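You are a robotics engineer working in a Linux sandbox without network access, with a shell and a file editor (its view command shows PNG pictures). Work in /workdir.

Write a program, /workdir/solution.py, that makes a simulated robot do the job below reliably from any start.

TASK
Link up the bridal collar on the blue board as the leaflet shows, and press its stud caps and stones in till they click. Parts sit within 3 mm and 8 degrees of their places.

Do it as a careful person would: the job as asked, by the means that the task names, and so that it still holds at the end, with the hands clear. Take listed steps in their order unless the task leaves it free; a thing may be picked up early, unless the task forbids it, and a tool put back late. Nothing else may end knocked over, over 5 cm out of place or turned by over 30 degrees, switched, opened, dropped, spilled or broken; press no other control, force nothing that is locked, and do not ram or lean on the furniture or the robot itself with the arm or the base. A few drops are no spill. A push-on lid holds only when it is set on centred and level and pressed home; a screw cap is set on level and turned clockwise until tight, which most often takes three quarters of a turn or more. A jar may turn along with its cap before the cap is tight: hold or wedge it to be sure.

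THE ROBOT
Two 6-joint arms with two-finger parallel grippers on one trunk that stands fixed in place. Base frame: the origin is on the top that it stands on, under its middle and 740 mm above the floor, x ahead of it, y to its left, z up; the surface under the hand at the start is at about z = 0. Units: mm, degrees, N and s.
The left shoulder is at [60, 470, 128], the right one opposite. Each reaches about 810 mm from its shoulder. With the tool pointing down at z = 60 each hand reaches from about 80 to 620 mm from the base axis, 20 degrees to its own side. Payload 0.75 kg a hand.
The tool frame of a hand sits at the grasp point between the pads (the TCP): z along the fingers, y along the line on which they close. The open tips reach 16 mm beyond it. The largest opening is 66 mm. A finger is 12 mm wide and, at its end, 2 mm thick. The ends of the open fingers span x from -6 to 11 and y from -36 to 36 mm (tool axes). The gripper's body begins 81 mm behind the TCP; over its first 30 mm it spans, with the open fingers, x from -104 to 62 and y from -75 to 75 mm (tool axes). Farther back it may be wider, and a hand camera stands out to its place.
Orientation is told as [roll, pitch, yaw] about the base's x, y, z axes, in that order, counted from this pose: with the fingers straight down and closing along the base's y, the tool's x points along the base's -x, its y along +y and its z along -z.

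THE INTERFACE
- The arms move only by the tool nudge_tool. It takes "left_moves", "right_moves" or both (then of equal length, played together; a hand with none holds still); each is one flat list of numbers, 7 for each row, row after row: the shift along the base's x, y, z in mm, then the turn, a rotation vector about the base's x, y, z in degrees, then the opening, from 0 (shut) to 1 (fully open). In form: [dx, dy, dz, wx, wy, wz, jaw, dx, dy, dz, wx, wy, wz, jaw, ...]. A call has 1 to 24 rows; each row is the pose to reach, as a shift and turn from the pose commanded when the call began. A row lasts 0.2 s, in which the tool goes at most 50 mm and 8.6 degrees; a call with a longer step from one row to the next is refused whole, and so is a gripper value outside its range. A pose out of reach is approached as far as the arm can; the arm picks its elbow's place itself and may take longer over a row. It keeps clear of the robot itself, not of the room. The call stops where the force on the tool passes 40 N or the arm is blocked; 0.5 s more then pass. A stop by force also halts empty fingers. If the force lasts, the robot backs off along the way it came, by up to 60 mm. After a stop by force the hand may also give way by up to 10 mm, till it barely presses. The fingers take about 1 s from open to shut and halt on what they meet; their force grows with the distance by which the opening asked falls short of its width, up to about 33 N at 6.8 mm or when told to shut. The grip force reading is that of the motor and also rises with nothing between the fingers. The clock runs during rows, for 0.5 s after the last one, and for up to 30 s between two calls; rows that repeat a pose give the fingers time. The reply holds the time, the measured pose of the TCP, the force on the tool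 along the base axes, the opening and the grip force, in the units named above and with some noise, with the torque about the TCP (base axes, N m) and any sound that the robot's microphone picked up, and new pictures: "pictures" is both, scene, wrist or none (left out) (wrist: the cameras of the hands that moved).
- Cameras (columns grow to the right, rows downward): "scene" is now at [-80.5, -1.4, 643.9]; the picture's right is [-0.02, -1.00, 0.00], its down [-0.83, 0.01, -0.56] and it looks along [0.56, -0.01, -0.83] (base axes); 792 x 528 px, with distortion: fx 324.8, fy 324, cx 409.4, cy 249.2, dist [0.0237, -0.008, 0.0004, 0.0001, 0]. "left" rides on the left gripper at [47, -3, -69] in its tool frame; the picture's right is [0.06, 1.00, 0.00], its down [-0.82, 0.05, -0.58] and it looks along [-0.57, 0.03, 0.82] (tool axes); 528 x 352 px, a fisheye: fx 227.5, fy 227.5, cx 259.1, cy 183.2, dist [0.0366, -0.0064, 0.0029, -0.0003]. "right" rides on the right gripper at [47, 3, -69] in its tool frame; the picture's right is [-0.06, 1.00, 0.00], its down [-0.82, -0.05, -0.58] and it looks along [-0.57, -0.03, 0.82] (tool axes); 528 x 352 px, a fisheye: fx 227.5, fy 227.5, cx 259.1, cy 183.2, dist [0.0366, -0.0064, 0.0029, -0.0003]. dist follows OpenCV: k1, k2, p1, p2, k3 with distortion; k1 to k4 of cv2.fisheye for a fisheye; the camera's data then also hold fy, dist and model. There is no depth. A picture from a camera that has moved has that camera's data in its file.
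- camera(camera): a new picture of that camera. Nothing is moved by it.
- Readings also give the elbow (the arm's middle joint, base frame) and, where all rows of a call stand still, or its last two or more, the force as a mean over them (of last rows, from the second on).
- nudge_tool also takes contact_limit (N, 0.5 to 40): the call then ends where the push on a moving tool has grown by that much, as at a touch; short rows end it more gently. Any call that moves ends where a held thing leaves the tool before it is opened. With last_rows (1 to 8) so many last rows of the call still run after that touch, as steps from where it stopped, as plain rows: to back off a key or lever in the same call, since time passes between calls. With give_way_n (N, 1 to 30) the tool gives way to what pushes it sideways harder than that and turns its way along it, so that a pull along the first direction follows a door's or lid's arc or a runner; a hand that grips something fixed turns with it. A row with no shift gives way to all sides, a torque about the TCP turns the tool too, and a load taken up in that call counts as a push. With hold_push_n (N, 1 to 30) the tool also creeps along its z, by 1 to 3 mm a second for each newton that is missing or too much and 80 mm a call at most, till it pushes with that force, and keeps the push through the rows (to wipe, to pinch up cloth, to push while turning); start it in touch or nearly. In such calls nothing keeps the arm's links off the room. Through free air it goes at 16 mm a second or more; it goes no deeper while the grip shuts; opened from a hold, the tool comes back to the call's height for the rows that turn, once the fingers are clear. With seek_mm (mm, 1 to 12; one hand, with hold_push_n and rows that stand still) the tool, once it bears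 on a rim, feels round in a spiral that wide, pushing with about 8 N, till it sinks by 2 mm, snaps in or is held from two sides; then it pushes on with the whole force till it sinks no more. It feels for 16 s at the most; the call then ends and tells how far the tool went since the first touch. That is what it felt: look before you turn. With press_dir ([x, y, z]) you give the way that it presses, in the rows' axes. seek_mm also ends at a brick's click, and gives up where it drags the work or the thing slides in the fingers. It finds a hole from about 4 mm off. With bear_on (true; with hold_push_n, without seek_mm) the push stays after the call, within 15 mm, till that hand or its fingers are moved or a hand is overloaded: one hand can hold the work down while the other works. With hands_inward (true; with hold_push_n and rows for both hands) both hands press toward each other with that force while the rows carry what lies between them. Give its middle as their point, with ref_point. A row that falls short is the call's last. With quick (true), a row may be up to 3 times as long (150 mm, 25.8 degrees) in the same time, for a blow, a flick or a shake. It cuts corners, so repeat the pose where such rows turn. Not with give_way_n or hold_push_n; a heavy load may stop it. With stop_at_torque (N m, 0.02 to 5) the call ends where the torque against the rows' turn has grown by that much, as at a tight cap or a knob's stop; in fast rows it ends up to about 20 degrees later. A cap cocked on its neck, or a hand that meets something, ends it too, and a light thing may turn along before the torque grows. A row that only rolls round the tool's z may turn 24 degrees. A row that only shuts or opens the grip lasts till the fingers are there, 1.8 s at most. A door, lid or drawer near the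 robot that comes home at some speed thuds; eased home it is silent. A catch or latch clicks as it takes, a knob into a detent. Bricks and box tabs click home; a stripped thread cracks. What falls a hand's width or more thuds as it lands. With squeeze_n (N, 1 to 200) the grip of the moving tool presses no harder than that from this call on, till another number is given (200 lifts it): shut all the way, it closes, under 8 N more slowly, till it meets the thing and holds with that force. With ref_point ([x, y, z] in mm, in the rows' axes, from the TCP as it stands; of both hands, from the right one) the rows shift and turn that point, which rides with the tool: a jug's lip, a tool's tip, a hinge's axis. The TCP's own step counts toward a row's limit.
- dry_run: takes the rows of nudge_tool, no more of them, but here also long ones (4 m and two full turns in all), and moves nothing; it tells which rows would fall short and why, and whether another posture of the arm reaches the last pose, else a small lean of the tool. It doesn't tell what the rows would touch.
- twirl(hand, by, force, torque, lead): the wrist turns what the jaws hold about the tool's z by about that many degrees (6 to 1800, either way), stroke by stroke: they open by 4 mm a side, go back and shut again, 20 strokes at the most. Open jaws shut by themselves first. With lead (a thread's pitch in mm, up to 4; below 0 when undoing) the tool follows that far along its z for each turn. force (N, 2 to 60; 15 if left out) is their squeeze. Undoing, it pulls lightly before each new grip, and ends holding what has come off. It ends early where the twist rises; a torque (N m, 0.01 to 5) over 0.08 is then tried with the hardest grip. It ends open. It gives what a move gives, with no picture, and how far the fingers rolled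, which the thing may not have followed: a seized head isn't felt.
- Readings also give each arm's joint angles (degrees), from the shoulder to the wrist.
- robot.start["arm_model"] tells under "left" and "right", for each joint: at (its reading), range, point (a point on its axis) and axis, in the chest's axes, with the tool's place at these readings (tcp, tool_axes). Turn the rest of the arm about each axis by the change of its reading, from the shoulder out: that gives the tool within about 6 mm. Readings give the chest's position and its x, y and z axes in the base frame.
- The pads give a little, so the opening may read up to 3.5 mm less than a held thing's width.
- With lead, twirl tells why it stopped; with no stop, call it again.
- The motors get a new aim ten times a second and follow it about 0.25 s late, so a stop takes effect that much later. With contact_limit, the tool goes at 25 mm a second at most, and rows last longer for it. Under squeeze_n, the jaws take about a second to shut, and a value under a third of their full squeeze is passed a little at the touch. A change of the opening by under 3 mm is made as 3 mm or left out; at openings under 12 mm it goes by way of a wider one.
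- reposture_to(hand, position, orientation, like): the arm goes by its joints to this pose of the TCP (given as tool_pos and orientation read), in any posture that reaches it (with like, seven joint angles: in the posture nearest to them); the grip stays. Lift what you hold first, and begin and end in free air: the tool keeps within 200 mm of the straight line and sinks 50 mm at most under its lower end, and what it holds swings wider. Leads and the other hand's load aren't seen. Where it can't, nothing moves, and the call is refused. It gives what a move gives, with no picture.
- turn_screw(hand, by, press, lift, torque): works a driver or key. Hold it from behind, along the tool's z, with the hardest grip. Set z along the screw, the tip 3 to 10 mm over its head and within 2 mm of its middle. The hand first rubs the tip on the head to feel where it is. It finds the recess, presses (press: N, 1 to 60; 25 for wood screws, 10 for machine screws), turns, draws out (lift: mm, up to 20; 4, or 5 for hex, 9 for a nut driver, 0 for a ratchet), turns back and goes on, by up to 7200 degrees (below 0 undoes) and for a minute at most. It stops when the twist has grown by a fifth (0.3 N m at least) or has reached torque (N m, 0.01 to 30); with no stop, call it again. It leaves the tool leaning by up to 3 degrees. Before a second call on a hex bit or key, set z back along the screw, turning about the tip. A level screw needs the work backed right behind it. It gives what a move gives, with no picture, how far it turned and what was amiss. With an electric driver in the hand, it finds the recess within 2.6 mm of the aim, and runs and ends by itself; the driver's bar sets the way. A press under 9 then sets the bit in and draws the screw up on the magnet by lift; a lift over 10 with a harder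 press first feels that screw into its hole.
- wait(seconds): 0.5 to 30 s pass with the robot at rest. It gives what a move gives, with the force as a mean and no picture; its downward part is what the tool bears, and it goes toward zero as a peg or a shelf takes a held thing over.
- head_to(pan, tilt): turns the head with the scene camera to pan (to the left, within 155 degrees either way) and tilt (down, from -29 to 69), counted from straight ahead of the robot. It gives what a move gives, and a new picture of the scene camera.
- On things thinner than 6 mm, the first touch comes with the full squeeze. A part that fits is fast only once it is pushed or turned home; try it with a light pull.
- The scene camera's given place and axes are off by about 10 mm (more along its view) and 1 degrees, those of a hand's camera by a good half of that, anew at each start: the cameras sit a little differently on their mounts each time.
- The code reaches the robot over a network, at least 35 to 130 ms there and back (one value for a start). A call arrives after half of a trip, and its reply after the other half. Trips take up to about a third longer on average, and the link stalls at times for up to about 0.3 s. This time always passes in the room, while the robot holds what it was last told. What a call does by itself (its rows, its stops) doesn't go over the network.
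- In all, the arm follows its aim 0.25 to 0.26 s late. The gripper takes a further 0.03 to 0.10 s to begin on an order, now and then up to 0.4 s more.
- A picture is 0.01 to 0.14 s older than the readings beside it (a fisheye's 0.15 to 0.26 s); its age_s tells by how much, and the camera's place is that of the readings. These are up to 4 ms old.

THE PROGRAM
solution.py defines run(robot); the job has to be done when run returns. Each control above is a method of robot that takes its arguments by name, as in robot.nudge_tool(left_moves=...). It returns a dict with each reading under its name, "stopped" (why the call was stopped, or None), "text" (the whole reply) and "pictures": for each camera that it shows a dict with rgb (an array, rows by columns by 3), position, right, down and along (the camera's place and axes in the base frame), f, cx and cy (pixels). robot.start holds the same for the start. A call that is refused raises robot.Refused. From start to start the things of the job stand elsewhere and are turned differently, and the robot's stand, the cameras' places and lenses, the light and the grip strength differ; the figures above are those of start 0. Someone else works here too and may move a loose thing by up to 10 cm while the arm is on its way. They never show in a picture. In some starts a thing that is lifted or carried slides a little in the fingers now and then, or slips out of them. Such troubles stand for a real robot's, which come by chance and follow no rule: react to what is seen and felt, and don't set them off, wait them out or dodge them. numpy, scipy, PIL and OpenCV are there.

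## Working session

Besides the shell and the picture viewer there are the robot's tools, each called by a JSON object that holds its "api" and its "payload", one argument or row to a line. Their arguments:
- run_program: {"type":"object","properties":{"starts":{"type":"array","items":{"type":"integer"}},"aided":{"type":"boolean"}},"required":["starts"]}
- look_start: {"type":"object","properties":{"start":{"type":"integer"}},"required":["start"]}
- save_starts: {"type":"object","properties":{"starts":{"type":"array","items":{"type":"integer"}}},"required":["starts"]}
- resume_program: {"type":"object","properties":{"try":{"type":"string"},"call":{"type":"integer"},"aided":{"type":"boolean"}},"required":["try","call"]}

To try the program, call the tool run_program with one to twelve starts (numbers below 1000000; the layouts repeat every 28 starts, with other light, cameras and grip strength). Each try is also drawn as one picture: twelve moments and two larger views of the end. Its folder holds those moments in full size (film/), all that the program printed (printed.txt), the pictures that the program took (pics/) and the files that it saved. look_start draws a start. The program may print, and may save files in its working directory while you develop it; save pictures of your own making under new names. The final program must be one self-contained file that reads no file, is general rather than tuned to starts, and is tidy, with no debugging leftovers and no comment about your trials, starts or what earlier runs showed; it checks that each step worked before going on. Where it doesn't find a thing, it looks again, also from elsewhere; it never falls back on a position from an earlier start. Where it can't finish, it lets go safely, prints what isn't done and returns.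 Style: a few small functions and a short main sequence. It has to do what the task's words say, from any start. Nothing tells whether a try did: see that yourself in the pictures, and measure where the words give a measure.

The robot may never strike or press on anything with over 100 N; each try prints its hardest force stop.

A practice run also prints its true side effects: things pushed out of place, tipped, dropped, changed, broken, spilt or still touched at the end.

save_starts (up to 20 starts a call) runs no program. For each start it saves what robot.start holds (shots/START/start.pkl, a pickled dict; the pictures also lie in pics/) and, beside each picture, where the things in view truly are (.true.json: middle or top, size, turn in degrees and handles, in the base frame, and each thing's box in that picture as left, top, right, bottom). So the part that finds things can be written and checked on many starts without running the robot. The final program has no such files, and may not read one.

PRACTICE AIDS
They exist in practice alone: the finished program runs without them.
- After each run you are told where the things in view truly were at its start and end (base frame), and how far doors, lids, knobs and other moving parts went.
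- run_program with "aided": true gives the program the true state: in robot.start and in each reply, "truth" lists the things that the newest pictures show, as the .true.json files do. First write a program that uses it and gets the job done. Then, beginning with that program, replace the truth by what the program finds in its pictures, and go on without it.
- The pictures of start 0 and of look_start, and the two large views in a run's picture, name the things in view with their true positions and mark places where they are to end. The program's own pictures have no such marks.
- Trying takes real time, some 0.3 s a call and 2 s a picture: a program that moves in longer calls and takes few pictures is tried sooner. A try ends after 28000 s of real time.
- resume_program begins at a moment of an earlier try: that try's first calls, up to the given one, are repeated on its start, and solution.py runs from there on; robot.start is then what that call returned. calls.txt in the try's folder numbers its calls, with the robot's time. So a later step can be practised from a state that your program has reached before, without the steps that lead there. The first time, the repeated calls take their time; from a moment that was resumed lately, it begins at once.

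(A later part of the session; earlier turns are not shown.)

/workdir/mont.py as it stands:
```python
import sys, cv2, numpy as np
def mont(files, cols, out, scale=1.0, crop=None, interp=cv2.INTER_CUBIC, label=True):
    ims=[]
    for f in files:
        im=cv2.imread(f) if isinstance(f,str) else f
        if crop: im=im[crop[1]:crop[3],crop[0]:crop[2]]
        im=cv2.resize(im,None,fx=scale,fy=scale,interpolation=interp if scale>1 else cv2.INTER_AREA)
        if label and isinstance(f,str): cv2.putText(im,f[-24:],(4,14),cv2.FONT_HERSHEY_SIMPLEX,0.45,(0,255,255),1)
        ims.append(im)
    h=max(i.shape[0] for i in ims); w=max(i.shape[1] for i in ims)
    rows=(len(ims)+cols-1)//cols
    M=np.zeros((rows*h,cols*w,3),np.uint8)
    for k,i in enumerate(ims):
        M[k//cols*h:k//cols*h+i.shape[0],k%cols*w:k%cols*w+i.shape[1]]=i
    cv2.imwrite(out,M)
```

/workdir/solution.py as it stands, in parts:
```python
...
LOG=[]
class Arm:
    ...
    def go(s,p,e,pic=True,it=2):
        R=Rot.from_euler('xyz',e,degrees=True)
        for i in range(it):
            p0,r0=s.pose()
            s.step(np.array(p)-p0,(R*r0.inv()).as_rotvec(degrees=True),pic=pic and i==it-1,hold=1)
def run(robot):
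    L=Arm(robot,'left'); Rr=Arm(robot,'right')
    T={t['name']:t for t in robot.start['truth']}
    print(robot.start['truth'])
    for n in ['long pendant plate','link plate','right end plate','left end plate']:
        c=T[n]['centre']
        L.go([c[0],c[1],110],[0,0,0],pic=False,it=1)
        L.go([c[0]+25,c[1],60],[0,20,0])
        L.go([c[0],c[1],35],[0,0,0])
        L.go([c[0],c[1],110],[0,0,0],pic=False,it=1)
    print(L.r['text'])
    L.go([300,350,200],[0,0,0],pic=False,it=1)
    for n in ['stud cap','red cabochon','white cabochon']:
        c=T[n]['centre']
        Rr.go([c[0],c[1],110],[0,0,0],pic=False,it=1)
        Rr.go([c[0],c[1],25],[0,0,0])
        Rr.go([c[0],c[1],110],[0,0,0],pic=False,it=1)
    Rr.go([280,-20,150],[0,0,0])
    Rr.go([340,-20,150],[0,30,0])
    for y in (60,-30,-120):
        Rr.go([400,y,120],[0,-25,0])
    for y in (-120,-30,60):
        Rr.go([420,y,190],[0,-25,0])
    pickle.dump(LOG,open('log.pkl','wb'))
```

{"api": "run_program", "payload": {
  "starts": [1],
  "aided": true
}}

```text
start 1: the program ran to its end; ended at 72 s after 53 calls; force stops 0; side effects: none; picture: runs/004_start1/film.png
truly, at the start (base frame, mm): long pendant plate middle [220.0, 197.0, 6.0], turned -148.0 degrees; left end plate middle [428.0, 313.0, 5.0], turned 163.0 degrees; right end plate middle [344.0, 181.0, 5.0], turned -86.0 degrees; link plate middle [116.0, 322.0, 4.0], turned 134.0 degrees; link plate middle [295.0, 315.0, 4.0], turned 77.0 degrees; stud cap middle [396.0, 43.0, 6.0], turned 116.0 degrees; stud cap middle [294.0, -386.0, 6.0], turned 29.0 degrees; stud cap middle [204.0, -455.0, 6.0], turned -76.0 degrees; stud cap middle [285.0, -262.0, 6.0], turned 41.0 degrees; red cabochon middle [190.0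, -292.0, 8.0], turned 132.0 degrees; white cabochon middle [392.0, -131.0, 7.0], turned 101.0 degrees; white cabochon middle [392.0, -233.0, 7.0], turned 54.0 degrees; green cabochon middle [404.0, -300.0, 8.0], turned 71.0 degrees; green cabochon middle [256.0, -211.0, 8.0], turned 42.0 degrees; blue cabochon middle [263.0, -327.0, 8.0], turned -10.0 degrees; blue cabochon middle [331.0, -216.0, 8.0], turned 89.0 degrees
truly, at the end (base frame, mm): long pendant plate middle [133.0, 189.0, 6.0], turned -141.0 degrees; left end plate middle [428.0, 313.0, 5.0], turned 163.0 degrees; right end plate middle [344.0, 181.0, 5.0], turned -86.0 degrees; link plate middle [116.0, 322.0, 4.0], turned 134.0 degrees; link plate middle [295.0, 315.0, 4.0], turned 77.0 degrees; stud cap middle [396.0, 43.0, 6.0], turned 116.0 degrees; stud cap middle [294.0, -386.0, 6.0], turned 29.0 degrees; stud cap middle [204.0, -455.0, 6.0], turned -76.0 degrees; stud cap middle [285.0, -262.0, 6.0], turned 41.0 degrees; red cabochon middle [190.0, -292.0, 8.0], turned 132.0 degrees; white cabochon middle [392.0, -131.0, 7.0], turned 101.0 degrees; white cabochon middle [392.0, -233.0, 7.0], turned 54.0 degrees; green cabochon middle [404.0, -300.0, 8.0], turned 71.0 degrees; green cabochon middle [256.0, -211.0, 8.0], turned 42.0 degrees; blue cabochon middle [263.0, -327.0, 8.0], turned -10.0 degrees; blue cabochon middle [331.0, -216.0, 8.0], turned 89.0 degrees
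 2.2] None
right t 46.4 d [ 2.9  1.6 86.4] w [ 0.3 -0.4 -0.4] -> [189.7, -293.0, 104.3] [-1.2, 0.9, -0.1] [1.2, 1.5, -5.4] None
right t 48.6 d [202.3  60.    5.7] w [ 1.2 -0.9  0.1] -> [391.6, -231.5, 113.0] [1.1, -0.6, -0.2] [-6.0, -4.1, -1.1] None
right t 50.0 d [  0.4  -1.5 -88. ] w [-1.1  0.6  0.2] -> [393.7, -231.3, 28.4] [0.3, 0.0, -0.2] [0.4, 1.1, 2.8] None
right t 51.0 d [-1.7 -1.7 -3.4] w [-0.3  0.   0.2] -> [392.6, -232.8, 24.3] [0.3, -0.2, 0.1] [0.3, 1.1, 2.7] None
right t 52.4 d [-0.6 -0.2 85.7] w [-0.3  0.2 -0.1] -> [389.3, -236.1, 91.8] [-1.7, 2.2, 0.2] [0.5, 0.2, -4.4] None
right t 54.8 d [-109.3  216.1   58.2] w [ 1.7 -2.2 -0.2] -> [282.7, -19.1, 162.7] [1.0, -1.7, 0.0] [-3.9, -9.8, -3.9] None
right t 55.9 d [ -2.7  -0.9 -12.7] w [-1.   1.7 -0. ] -> [280.4, -18.0, 154.1] [0.2, -0.8, 0.0] [0.7, 1.3, 1.5] None
right t 57.3 d [59.6 -2.  -4.1] w [-0.2 30.8  0.1] -> [328.5, -21.2, 146.9] [-0.5, 24.8, -0.5] [-3.9, -4.6, -1.2] None
right t 58.1 d [11.5  1.2  3.1] w [0.5 5.2 0.3] -> [328.5, -22.0, 146.4] [-0.6, 25.1, -0.4] [-3.7, -4.5, 0.5] None
right t 59.1 d [ 71.5  82.  -26.4] w [  0.4 -50.1   0.4] -> [337.2, -13.9, 141.3] [-0.7, 18.4, -0.5] [-1.1, -2.9, 0.7] None
right t 59.9 d [ 62.8  73.9 -21.3] w [  0.5 -43.4   0.5] -> [341.5, -9.2, 138.8] [-0.6, 15.0, -0.3] [0.1, -2.7, 0.6] None
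right t 62.0 d [ 58.5 -20.8 -18.8] w [  0.5 -40.    0.3] -> [400.0, -29.2, 98.6] [-1.9, -24.1, 1.3] [6.4, 9.4, 0.7] None
right t 63.0 d [ 0.  -0.8 21.4] w [ 1.7 -0.9 -0.5] -> [399.6, -29.8, 118.1] [-0.4, -25.0, 0.5] [1.8, 3.6, -2.8] None
right t 64.5 d [  0.4 -90.2   1.9] w [ 0.4  0.  -0.3] -> [398.6, -118.3, 130.7] [0.8, -25.3, -0.4] [4.7, 7.8, -0.3] None
right t 65.5 d [  1.4  -1.7 -10.7] w [-0.7  0.3  0.1] -> [399.1, -120.1, 125.8] [0.9, -25.5, -0.3] [3.4, 5.3, 1.1] None
right t 66.8 d [20.9  0.1 64.2] w [-0.8  0.5 -0.1] -> [421.4, -120.7, 195.6] [0.6, -25.6, -0.3] [-5.0, -5.7, -2.6] None
right t 67.8 d [-1.4  0.7 -5.6] w [-0.5  0.6  0. ] -> [421.8, -120.8, 192.7] [0.0, -25.1, -0.2] [-4.8, -5.3, -1.8] None
right t 69.2 d [-1.8 90.8 -2.7] w [0.  0.1 0.2] -> [419.3, -30.4, 188.7] [0.0, -24.8, 0.2] [-6.2, -10.4, -3.5] None
right t 70.2 d [0.7 0.4 1.3] w [ 0.  -0.2 -0.2] -> [420.0, -29.5, 190.2] [0.0, -24.8, 0.1] [-6.3, -11.0, -3.4] None
right t 71.4 d [ 0.  89.5 -0.2] w [ 0.  -0.2 -0.1] -> [419.8, 12.6, 186.8] [0.0, -25.0, -0.1] [-2.6, -6.5, -1.0] None
right t 72.2 d [ 0.2 47.4  3.2] w [0.  0.  0.1] -> [419.6, 13.9, 186.8] [0.2, -25.1, -0.2] [-2.9, -5.2, -1.0] None
```

```bash
cd /workdir; ls runs runs/*
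```

```text
runs:
002_start1
004_start1

runs/002_start1:
pics

runs/004_start1:
calls.txt
film
film.png
log.pkl
pics
printed.txt
solution.py
```

```bash
cd /workdir; cut -c1-260 runs/004_start1/printed.txt | head -70; ls runs/004_start1/pics runs/004_start1/film; head -5 runs/004_start1/calls.txt
```

```text
[{'name': 'long pendant plate', 'centre': [220.0, 197.0, 6.0], 'size': [66.0, 86.0, 11.0], 'yaw': -148.0, 'tilt': 0, 'foot_top_z': [0.0, 11.0]}, {'name': 'left end plate', 'centre': [428.0, 313.0, 5.0], 'size': [99.0, 61.0, 12.0], 'yaw': 163.0, 'tilt': 0, 'foo
left t 3.0 d [-176.7 -273.5 -185. ] w [ 0.1 -0.6  0.1] -> [218.4, 199.6, 115.7] [0.2, -0.7, 0.1] [-0.5, 0.7, 2.7] None
left t 4.4 d [ 26.6  -2.6 -55.7] w [-0.2 20.7 -0.1] -> [242.3, 196.9, 55.9] [0.3, 19.9, -0.1] [-4.6, 4.7, -0.9] None
left t 5.4 d [2.7 0.1 4.1] w [-0.3  0.1  0.2] -> [245.1, 197.3, 59.3] [0.3, 20.1, 0.0] [-5.8, 5.6, 0.1] None
left t 6.8 d [-25.1  -0.3 -24.3] w [ -0.3 -20.1   0.1] -> [222.3, 196.1, 29.9] [0.9, 0.9, 0.0] [3.7, -5.9, -2.0] None
left t 7.8 d [-2.3  0.9  5.1] w [-0.9 -0.9  0. ] -> [220.2, 197.2, 34.6] [0.1, -0.3, 0.0] [4.5, -4.9, -2.7] None
left t 9.2 d [-0.2 -0.2 75.4] w [-0.1  0.3 -0. ] -> [219.0, 198.3, 105.5] [0.2, 0.0, 0.0] [-0.7, -1.1, -4.8] None
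left t 10.9 d [ 76.  116.7   4.5] w [-0.2  0.   0. ] -> [298.0, 310.8, 117.5] [-1.1, -0.1, 0.0] [5.2, -4.4, -0.4] None
left t 12.3 d [ 22.    4.2 -57.5] w [ 1.1 20.1 -0.2] -> [314.8, 317.0, 63.6] [-0.4, 19.5, 0.0] [-5.8, 1.9, -0.7] None
left t 13.3 d [ 5.2 -2.  -3.6] w [ 0.4  0.5 -0.1] -> [320.3, 314.8, 59.2] [-0.1, 20.0, 0.0] [-7.6, 2.3, -0.1] None
left t 14.7 d [-25.3   0.2 -24.2] w [  0.1 -20.   -0. ] -> [296.9, 316.0, 31.5] [0.2, 1.4, 0.0] [6.1, -2.8, -1.3] None
left t 15.7 d [-1.9 -1.   3.5] w [-0.2 -1.4  0. ] -> [294.6, 315.2, 34.7] [0.2, -0.2, 0.0] [6.2, -4.1, -1.9] None
left t 17.1 d [ 0.4 -0.2 75.3] w [-0.2  0.2 -0. ] -> [294.1, 315.0, 105.4] [0.5, 0.1, 0.0] [-0.5, -1.2, -5.3] None
left t 19.0 d [  49.9 -134.     4.6] w [-0.5 -0.1  0. ] -> [345.9, 182.7, 118.8] [-0.8, -1.4, 0.2] [-4.9, 5.3, -2.0] None
left t 20.4 d [ 23.1  -1.7 -58.8] w [ 0.8 21.4 -0.3] -> [368.0, 180.0, 62.8] [0.0, 19.8, 0.1] [-8.6, 5.7, 2.0] None
left t 21.4 d [ 1.   1.  -2.8] w [-0.   0.2 -0.1] -> [368.3, 179.8, 62.5] [-0.1, 19.8, 0.1] [-8.2, 4.6, 5.3] None
left t 22.8 d [-24.3   1.2 -27.5] w [  0.1 -19.8  -0.1] -> [344.6, 182.6, 18.5] [1.4, 2.2, -0.4] [6.6, -5.9, -1.3] None
left t 23.8 d [-0.6 -1.6 16.5] w [-1.4 -2.2  0.4] -> [344.9, 180.4, 34.5] [0.1, -0.3, 0.1] [6.3, -5.2, -1.0] None
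left t 25.3 d [-0.9  0.6 75.5] w [-0.1  0.3 -0.1] -> [342.3, 181.4, 105.4] [0.2, 0.0, 0.1] [0.1, 0.3, -4.4] None
left t 27.1 d [ 85.7 131.6   4.6] w [-0.2 -0.  -0.1] -> [427.3, 308.9, 117.2] [-1.1, -0.2, 0.0] [-4.5, 1.4, -2.9] None
left t 28.5 d [ 25.7   4.1 -57.2] w [ 1.1 20.2 -0.2] -> [452.1, 312.9, 67.6] [-0.5, 19.0, -0.1] [-8.6, 2.7, -1.5] None
left t 29.5 d [ 0.9  0.1 -7.6] w [ 0.5  1.  -0.1] -> [452.9, 313.2, 61.2] [-0.1, 20.2, 0.0] [-9.2, 2.6, -0.6] None
left t 31.0 d [-24.9  -0.2 -26.2] w [  0.1 -20.2  -0. ] -> [427.4, 314.7, 24.6] [0.5, 1.5, -0.1] [7.4, -2.8, -1.6] None
left t 32.0 d [ 0.6 -1.7 10.4] w [-0.5 -1.5  0.1] -> [429.7, 313.5, 33.8] [0.0, 0.0, -0.1] [6.9, -4.0, -1.3] None
left t 33.4 d [-1.7 -0.5 76.2] w [0.  0.  0.1] -> [427.8, 311.9, 105.5] [0.2, 0.5, -0.2] [-0.6, 0.9, -4.9] None
t: 33.4
left_tool_pos: [427.8, 311.9, 105.5]
left_orientation: [0.2, 0.5, -0.2]
left_contact_force: [-0.6, 0.9, -4.9]
left_wrist_torque: [-0.13, -0.17, -0.04]
left_grip_width: 66.0
left_finger_force: 0.1
left_joint angles: [23.3, 12.0, 0.0, 98.2, 0.0, 70.3, 23.0]
left_elbow: [170.9, 422.0, 409.2]
right_tool_pos: [331.7, -303.2, 299.1]
right_orientation: [-0.2, 0.2, 0.1]
right_contact_force: [-0.4, 1.0, 0.6]
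right_wrist_torque: [0.0, -0.01, 0.0]
right_grip_width: 66.0
right_finger_force: 0.1
right_joint angles: [31.6, -6.1, 0.0, 83.4, -0.1, 103.1, 31.4]
right_elbow: [83.0, -455.9, 433.0]
left joints allow a turn about the tool's z of: [190.0, -150.0]
chest position: [0.1, 0.2, 128.1]
chest axes: [[1.0, 0.0, 0.0], [0.0, 1.0, 0.0], [0.0, 0.0, 1.0]]
head pan, tilt: [1.6, 60.1]
left t 35.2 d [-127.8   38.1   94.5] w [-0.2 -0.5  0.2] -> [305.7, 348.0, 214.7] [-0.6, -1.4, 0.3] [6.5, -2.3, 1.1] None
right t 37.2 d [ -46.8   41.6 -189.4] w [ 0.3 -0.3 -0. ] -> [284.1, -263.8, 114.9] [0.3, -0.5, -0.1] [1.1, -0.6, 3.3] None
right t 38.7 d [  0.9   1.8 -89.9] w [-0.3  0.5  0.1] -> [284.9, -260.6, 26.2] [0.2, -0.5, -0.1] [1.2, 0.7, 2.9] None
right t 39.7 d [ 0.1 -1.4 -1.2] w [-0.2  0.5  0.1] -> [284.6, -261.5, 24.5] [0.2, -0.1, 0.5] [-0.4, -0.1, 1.9] None
right t 41.1 d [ 0.4 -0.5 85.5] w [-0.2  0.1 -0.5] -> [281.5, -265.9, 96.7] [-1.6, 2.1, -0.4] [0.9, 0.1, -4.1] None
right t 42.5 d [-91.5 -26.1  13.3] w [ 1.6 -2.1  0.4] -> [195.9, -289.5, 115.6] [0.7, -0.8, -0.2] [4.6, 5.0, 0.4] None
right t 43.9 d [ -5.9  -2.5 -90.6] w [-0.7  0.8  0.2] -> [188.7, -291.5, 32.1] [0.8, -1.2, 0.1] [0.4, -0.5, 3.5] None
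right t 45.0 d [ 1.3 -0.5 -7.1] w [-0.8  1.2 -0.1] -> [187.1, -293.6, 23.6] [-0.3, 0.4, 0.4] [-2.5, -1.3, 2.2] None
right t 46.4 d [ 2.9  1.6 86.4] w [ 0.3 -0.4 -0.4] -> [189.7, -293.0, 104.3] [-1.2, 0.9, -0.1] [1.2, 1.5, -5.4] None
right t 48.6 d [202.3  60.    5.7] w [ 1.2 -0.9  0.1] -> [391.6, -231.5, 113.0] [1.1, -0.6, -0.2] [-6.0, -4.1, -1.1] None
right t 50.0 d [  0.4  -1.5 -88. ] w [-1.1  0.6  0.2] -> [393.7, -231.3, 28.4] [0.3, 0.0, -0.2] [0.4, 1.1, 2.8] None
right t 51.0 d [-1.7 -1.7 -3.4] w [-0.3  0.   0.2] -> [392.6, -232.8, 24.3] [0.3, -0.2, 0.1] [0.3, 1.1, 2.7] None
right t 52.4 d [-0.6 -0.2 85.7] w [-0.3  0.2 -0.1] -> [389.3, -236.1, 91.8] [-1.7, 2.2, 0.2] [0.5, 0.2, -4.4] None
right t 54.8 d [-109.3  216.1   58.2] w [ 1.7 -2.2 -0.2] -> [282.7, -19.1, 162.7] [1.0, -1.7, 0.0] [-3.9, -9.8, -3.9] None
right t 55.9 d [ -2.7  -0.9 -12.7] w [-1.   1.7 -0. ] -> [280.4, -18.0, 154.1] [0.2, -0.8, 0.0] [0.7, 1.3, 1.5] None
right t 57.3 d [59.6 -2.  -4.1] w [-0.2 30.8  0.1] -> [328.5, -21.2, 146.9] [-0.5, 24.8, -0.5] [-3.9, -4.6, -1.2] None
right t 58.1 d [11.5  1.2  3.1] w [0.5 5.2 0.3] -> [328.5, -22.0, 146.4] [-0.6, 25.1, -0.4] [-3.7, -4.5, 0.5] None
right t 59.1 d [ 71.5  82.  -26.4] w [  0.4 -50.1   0.4] -> [337.2, -13.9, 141.3] [-0.7, 18.4, -0.5] [-1.1, -2.9, 0.7] None
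right t 59.9 d [ 62.8  73.9 -21.3] w [  0.5 -43.4   0.5] -> [341.5, -9.2, 138.8] [-0.6, 15.0, -0.3] [0.1, -2.7, 0.6] None
right t 62.0 d [ 58.5 -20.8 -18.8] w [  0.5 -40.    0.3] -> [400.0, -29.2, 98.6] [-1.9, -24.1, 1.3] [6.4, 9.4, 0.7] None
right t 63.0 d [ 0.  -0.8 21.4] w [ 1.7 -0.9 -0.5] -> [399.6, -29.8, 118.1] [-0.4, -25.0, 0.5] [1.8, 3.6, -2.8] None
right t 64.5 d [  0.4 -90.2   1.9] w [ 0.4  0.  -0.3] -> [398.6, -118.3, 130.7] [0.8, -25.3, -0.4] [4.7, 7.8, -0.3] None
right t 65.5 d [  1.4  -1.7 -10.7] w [-0.7  0.3  0.1] -> [399.1, -120.1, 125.8] [0.9, -25.5, -0.3] [3.4, 5.3, 1.1] None
right t 66.8 d [20.9  0.1 64.2] w [-0.8  0.5 -0.1] -> [421.4, -120.7, 195.6] [0.6, -25.6, -0.3] [-5.0, -5.7, -2.6] None
runs/004_start1/film:
00_0s.png
01_5s.png
02_11s.png
03_23s.png
04_29s.png
05_35s.png
06_41s.png
07_46s.png
08_52s.png
09_65s.png
10_70s.png
11_72s.png

runs/004_start1/pics:
000_left.json
000_left.png
000_right.json
000_right.png
000_scene.json
000_scene.png
003_left.json
003_left.png
006_left.json
006_left.png
011_left.json
011_left.png
013_left.json
013_left.png
018_left.json
018_left.png
021_left.json
021_left.png
026_left.json
026_left.png
028_left.json
028_left.png
034_right.json
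034_right.png
039_right.json
039_right.png
044_right.json
044_right.png
048_right.json
048_right.png
050_right.json
050_right.png
053_right.json
053_right.png
055_right.json
055_right.png
058_right.json
058_right.png
060_right.json
060_right.png
062_right.json
062_right.png
065_right.json
065_right.png
1 3.0 s nudge_tool
2 4.4 s nudge_tool
3 5.4 s nudge_tool
4 6.8 s nudge_tool
5 7.8 s nudge_tool
```

View /workdir/runs/004_start1/film.png

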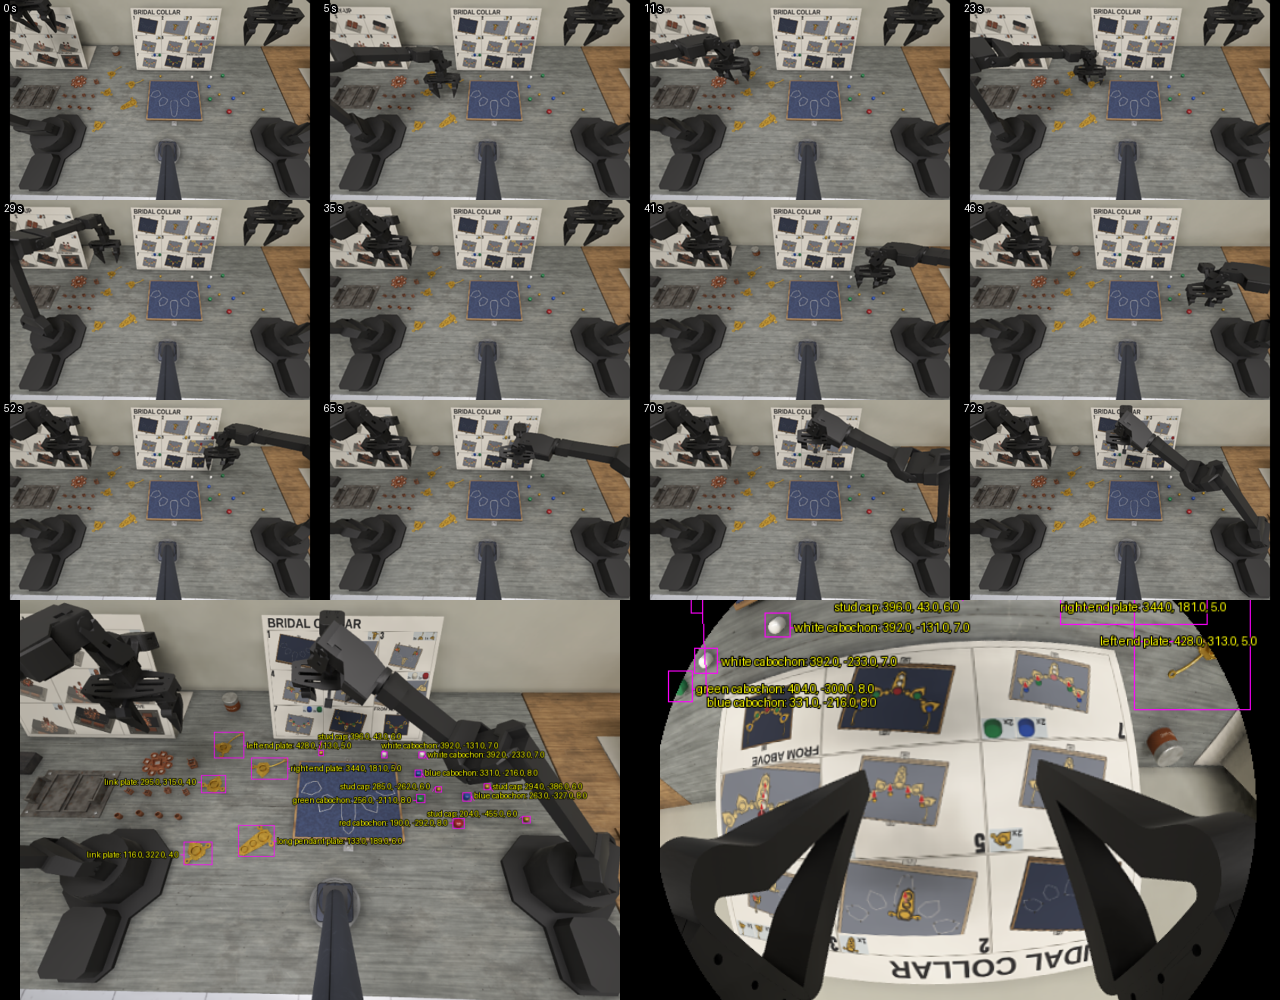

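```bash
cd /workdir; python3 -c "
from mont import *
p='runs/004_start1/pics/'
mont([p+f'{i:03d}_left.png' for i in (3,6,11,13,18,21,26,28)]+[p+f'{i:03d}_right.png' for i in (34,39,44,48)],3,'v/a.png')
mont([cv2.imread(p+f'{i:03d}_right.png')[::-1,::-1] for i in (55,58,60,62)],2,'v/b.png',1.7)
"
```

```text
(no output)
```

View /workdir/v/a.png

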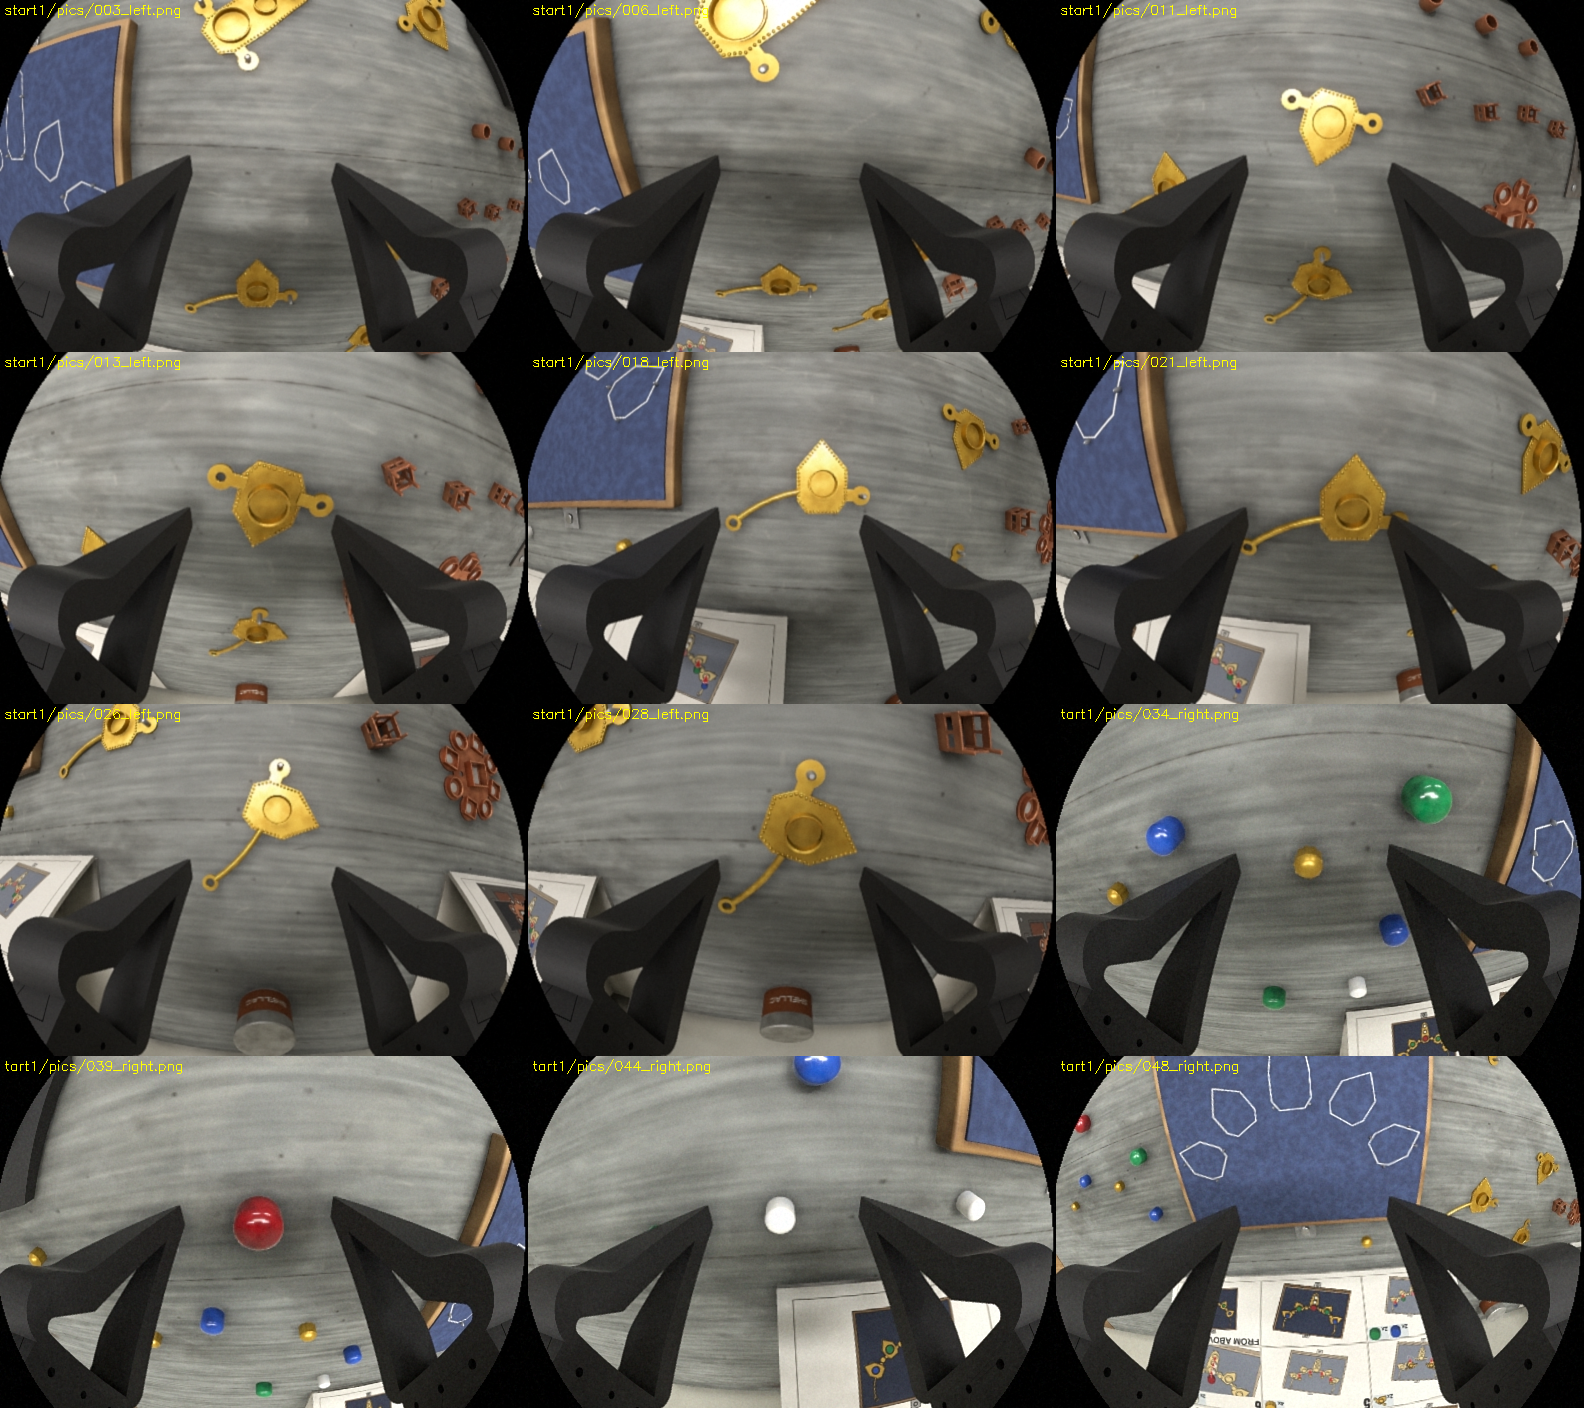

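View /workdir/v/b.png

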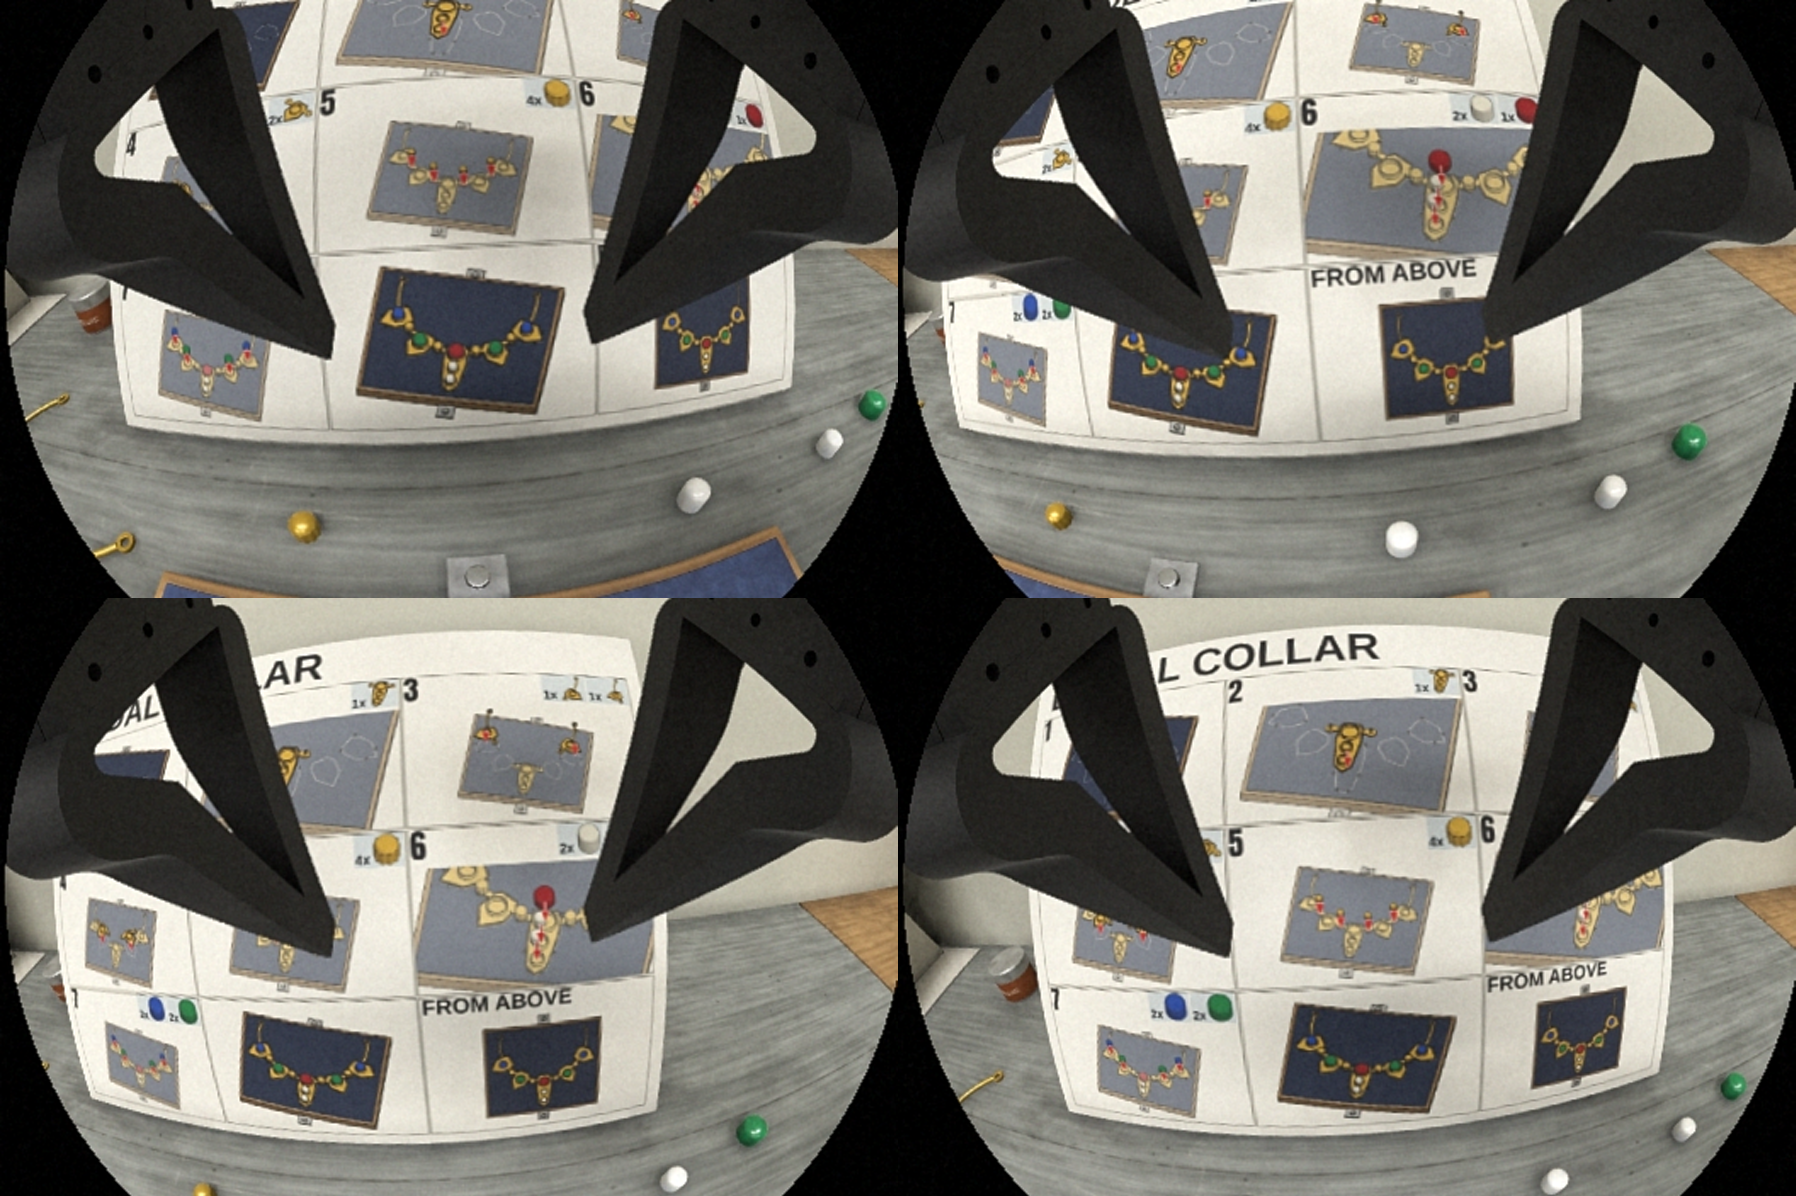

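```bash
cd /workdir; python3 - <<'E'
s=open('solution.py').read()
s=s[:s.index('def run(robot)')]
open('explib.py','w').write(s)
s+='''
def run(robot):
    L=Arm(robot,'left'); Rr=Arm(robot,'right')
    T={t['name']:t for t in robot.start['truth']}
    def orbit(A,c,z,views):
        for yaw,pitch,off in views:
            d=Rot.from_euler('z',yaw,degrees=True).apply([off,0,0])
            A.go([c[0]+d[0],c[1]+d[1],z+25],[0,pitch,yaw],pic=False,it=1)
            A.go([c[0]+d[0],c[1]+d[1],z],[0,pitch,yaw],it=2)
    L.go([300,250,150],[0,0,0],pic=False,it=1)
    for n in ['long pendant plate','link plate','right end plate','left end plate']:
        r=robot.camera(camera='scene')
        T.update({t['name']:t for t in r['truth']})
        c=T[n]['centre']
        L.go([c[0],c[1],110],[0,0,0],pic=False,it=1)
        r=robot.camera(camera='left')
        T.update({t['name']:t for t in r['truth']})
        c=T[n]['centre']
        orbit(L,c,36,[(0,0,35),(0,-25,20),(-60,-25,20),(-60,0,35),(-120,0,35),(-120,-25,20),(-60,0,20),(0,0,20),(60,0,35)])
        L.go([c[0],c[1],110],[0,0,0],pic=False,it=1)
    L.go([300,100,130],[0,0,0],pic=False,it=1)
    for c in [(270,70),(250,-30)]:
        orbit(L,c,55,[(0,0,35),(-60,0,35),(-120,0,35),(-120,-25,20),(-60,-25,20),(0,0,0)])
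    L.go([300,30,130],[0,15,-30])
    L.go([280,0,130],[0,15,-90])
    L.go([300,350,200],[0,0,0],pic=False,it=1)
    Rr.go([280,-150,150],[0,0,0])
    for c in [(270,-130),(250,-30)]:
        orbit(Rr,c,55,[(0,0,35),(60,0,35),(120,0,35),(120,-25,20),(60,-25,20),(0,0,0)])
    Rr.go([280,-150,150],[0,0,0])
    for n in ['stud cap','red cabochon','white cabochon','green cabochon','blue cabochon']:
        c=T[n]['centre']
        Rr.go([c[0],c[1],110],[0,0,0],pic=False,it=1)
        orbit(Rr,c,36,[(0,0,35),(0,-30,20)])
        Rr.go([c[0],c[1],110],[0,0,0],pic=False,it=1)
    pickle.dump(LOG,open('log.pkl','wb'))
'''
open('solution.py','w').write(s)
E
```

```text
(no output)
```

{"api": "run_program", "payload": {
  "starts": [1],
  "aided": true
}}

```text
start 1: the program ran to its end; ended at 339 s after 247 calls; force stops 0; side effects: none; picture: runs/005_start1/film.png
truly, at the start (base frame, mm): long pendant plate middle [220.0, 197.0, 6.0], turned -148.0 degrees; left end plate middle [428.0, 313.0, 5.0], turned 163.0 degrees; right end plate middle [344.0, 181.0, 5.0], turned -86.0 degrees; link plate middle [116.0, 322.0, 4.0], turned 134.0 degrees; link plate middle [295.0, 315.0, 4.0], turned 77.0 degrees; stud cap middle [396.0, 43.0, 6.0], turned 116.0 degrees; stud cap middle [294.0, -386.0, 6.0], turned 29.0 degrees; stud cap middle [204.0, -455.0, 6.0], turned -76.0 degrees; stud cap middle [285.0, -262.0, 6.0], turned 41.0 degrees; red cabochon middle [190.0, -292.0, 8.0], turned 132.0 degrees; white cabochon middle [392.0, -131.0, 7.0], turned 101.0 degrees; white cabochon middle [392.0, -233.0, 7.0], turned 54.0 degrees; green cabochon middle [404.0, -300.0, 8.0], turned 71.0 degrees; green cabochon middle [256.0, -211.0,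 8.0], turned 42.0 degrees; blue cabochon middle [263.0, -327.0, 8.0], turned -10.0 degrees; blue cabochon middle [331.0, -216.0, 8.0], turned 89.0 degrees
truly, at the end (base frame, mm): long pendant plate middle [220.0, 197.0, 6.0], turned -148.0 degrees; left end plate middle [428.0, 313.0, 5.0], turned 163.0 degrees; right end plate middle [344.0, 181.0, 5.0], turned -86.0 degrees; link plate middle [116.0, 322.0, 4.0], turned 134.0 degrees; link plate middle [295.0, 315.0, 4.0], turned 77.0 degrees; stud cap middle [396.0, 43.0, 6.0], turned 116.0 degrees; stud cap middle [294.0, -386.0, 6.0], turned 29.0 degrees; stud cap middle [204.0, -455.0, 6.0], turned -76.0 degrees; stud cap middle [285.0, -262.0, 6.0], turned 41.0 degrees; red cabochon middle [190.0, -292.0, 8.0], turned 132.0 degrees; white cabochon middle [392.0, -131.0, 7.0], turned 101.0 degrees; white cabochon middle [392.0, -233.0, 7.0], turned 54.0 degrees; green cabochon middle [404.0, -300.0, 8.0], turned 71.0 degrees; green cabochon middle [256.0, -211.0, 8.0], turned 42.0 degrees; blue cabochon middle [263.0, -327.0, 8.0], turned -10.0 degrees; blue cabochon middle [331.0, -216.0, 8.0], turned 89.0 degrees
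6 -6.8] w [-0.7  0.7 -0.2] -> [427.6, -233.2, 35.6] [0.2, -0.3, 0.3] [-1.4, 0.5, 5.7] None
right t 314.6 d [-15.6   0.2  25.4] w [ -0.1 -29.7  -0.3] -> [409.7, -237.4, 44.1] [-1.8, -27.9, -0.1] [5.1, 5.2, -3.0] None
right t 315.7 d [ 2.3  4.4 -8.1] w [ 1.6 -2.1  1. ] -> [411.7, -233.9, 39.6] [0.5, -30.4, 0.1] [4.2, 2.7, -1.1] None
right t 316.7 d [ 0.3  0.9 -3.6] w [-0.4  0.4 -0.4] -> [410.4, -233.7, 40.1] [0.3, -30.3, -0.3] [-1.5, -3.4, -0.8] None
right t 318.3 d [-18.4   0.7  69.9] w [-0.2 30.3  0.2] -> [392.9, -229.7, 113.4] [0.1, -0.9, -0.1] [-6.0, -3.9, -1.5] None
right t 319.9 d [-136.9   18.7   -3.4] w [-0.1  0.9  0.1] -> [259.7, -210.1, 103.8] [-1.0, 1.0, -0.2] [4.9, 5.5, -0.3] None
right t 321.1 d [ 31.3  -0.9 -42.8] w [ 1.  -1.   0.2] -> [289.1, -210.4, 72.6] [1.6, -0.9, 0.1] [0.7, 0.5, 3.8] None
right t 322.3 d [  1.9  -0.6 -36.6] w [-1.6  0.9 -0.1] -> [290.0, -211.3, 36.1] [0.1, -0.1, -0.2] [0.1, -0.2, 3.0] None
right t 323.4 d [ 1.   0.3 -0.1] w [-0.1  0.1  0.2] -> [290.6, -212.2, 33.9] [-0.1, 0.1, -0.2] [-3.0, -2.3, 1.3] None
right t 325.0 d [-14.6   1.2  27.1] w [  0.  -30.1   0.2] -> [278.6, -211.5, 52.9] [-1.5, -29.1, 0.6] [4.1, 5.9, -2.6] None
right t 326.0 d [ -2.6   0.5 -16.9] w [ 1.3 -0.9  0.1] -> [276.1, -209.9, 46.2] [1.3, -31.0, -0.7] [0.2, 0.0, 3.4] None
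right t 327.0 d [ -0.1  -1.1 -10.2] w [-1.1  1.   0. ] -> [275.1, -210.8, 34.9] [-0.1, -30.0, 0.6] [-1.2, -1.4, 2.3] None
right t 328.8 d [-19.1  -0.2  75.1] w [-0.1 30.  -0.6] -> [253.1, -213.9, 97.7] [-1.4, 0.9, -0.2] [-0.7, -0.1, -3.9] None
right t 330.2 d [77.9 -2.1 12.3] w [ 1.4 -0.9  0.2] -> [329.9, -214.3, 118.2] [1.2, -0.8, -0.1] [-5.2, -4.1, -1.3] None
right t 331.4 d [ 36.1  -1.7 -57.2] w [-1.2  0.8  0.1] -> [364.5, -216.5, 60.4] [-0.1, 0.6, 0.2] [-5.0, -3.7, 0.5] None
right t 332.4 d [  1.5   0.5 -24.4] w [ 0.1 -0.6 -0.2] -> [370.7, -213.9, 40.3] [0.4, -0.6, 0.3] [0.4, 1.0, 3.1] None
right t 333.4 d [-4.7 -2.1 -4.3] w [-0.4  0.6 -0.3] -> [367.0, -216.1, 36.2] [0.1, 0.0, -0.2] [1.3, 1.4, 3.2] None
right t 335.1 d [-16.    0.1  24.8] w [ -0.2 -30.    0.2] -> [349.3, -219.3, 48.5] [-2.0, -28.9, 0.6] [3.2, 5.8, -2.8] None
right t 336.1 d [  1.7   3.3 -12.5] w [ 1.7 -1.1  0.4] -> [351.3, -212.8, 45.6] [1.8, -30.6, -0.9] [0.9, 1.8, 1.8] None
right t 337.1 d [-0.3 -3.2 -9.6] w [-1.5  0.6 -0. ] -> [351.9, -215.2, 39.2] [0.5, -30.6, -0.1] [1.8, 0.2, 3.2] None
right t 338.7 d [-20.9  -0.8  70.8] w [-0.5 30.6 -0. ] -> [327.5, -219.4, 100.5] [-1.0, 0.6, 0.2] [-2.5, -1.4, -2.5] None
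```

```bash
cd /workdir; ls runs; ls runs/005*/pics | grep png | tr '\n' ' '
```

```text
002_start1
004_start1
005_start1
000_left.png 000_right.png 000_scene.png 002_scene.png 004_left.png 007_left.png 011_left.png 015_left.png 018_left.png 022_left.png 026_left.png 030_left.png 033_left.png 037_left.png 040_scene.png 042_left.png 045_left.png 049_left.png 053_left.png 056_left.png 060_left.png 063_left.png 067_left.png 071_left.png 075_left.png 077_scene.png 079_left.png 082_left.png 086_left.png 090_left.png 093_left.png 097_left.png 101_left.png 105_left.png 108_left.png 112_left.png 114_scene.png 116_left.png 119_left.png 123_left.png 126_left.png 130_left.png 133_left.png 137_left.png 140_left.png 144_left.png 147_left.png 153_left.png 157_left.png 160_left.png 163_left.png 167_left.png 170_left.png 173_left.png 177_left.png 180_left.png 184_left.png 187_left.png 190_left.png 193_left.png 195_left.png 199_right.png 202_right.png 205_right.png 209_right.png 212_right.png 215_right.png 218_right.png 222_right.png 225_right.png 228_right.png 232_right.png 235_right.png 238_right.png 240_right.png 245_right.png 248_right.png 253_right.png 257_right.png 262_right.png 265_right.png 271_right.png 274_right.png 279_right.png 282_right.png 
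```

```bash
cd /workdir; python3 -c "
from mont import *
p='runs/005_start1/pics/'
mont([p+f'{i:03d}_left.png' for i in (7,11,15,22,45,49,53,60,82,86,90,97)],3,'v/a.png',2.0,(130,0,400,190))
mont([p+f'{i:03d}_left.png' for i in (153,160,163,173,184,195)],2,'v/b.png',1.6,(0,0,528,260))
"
```

```text
(no output)
```

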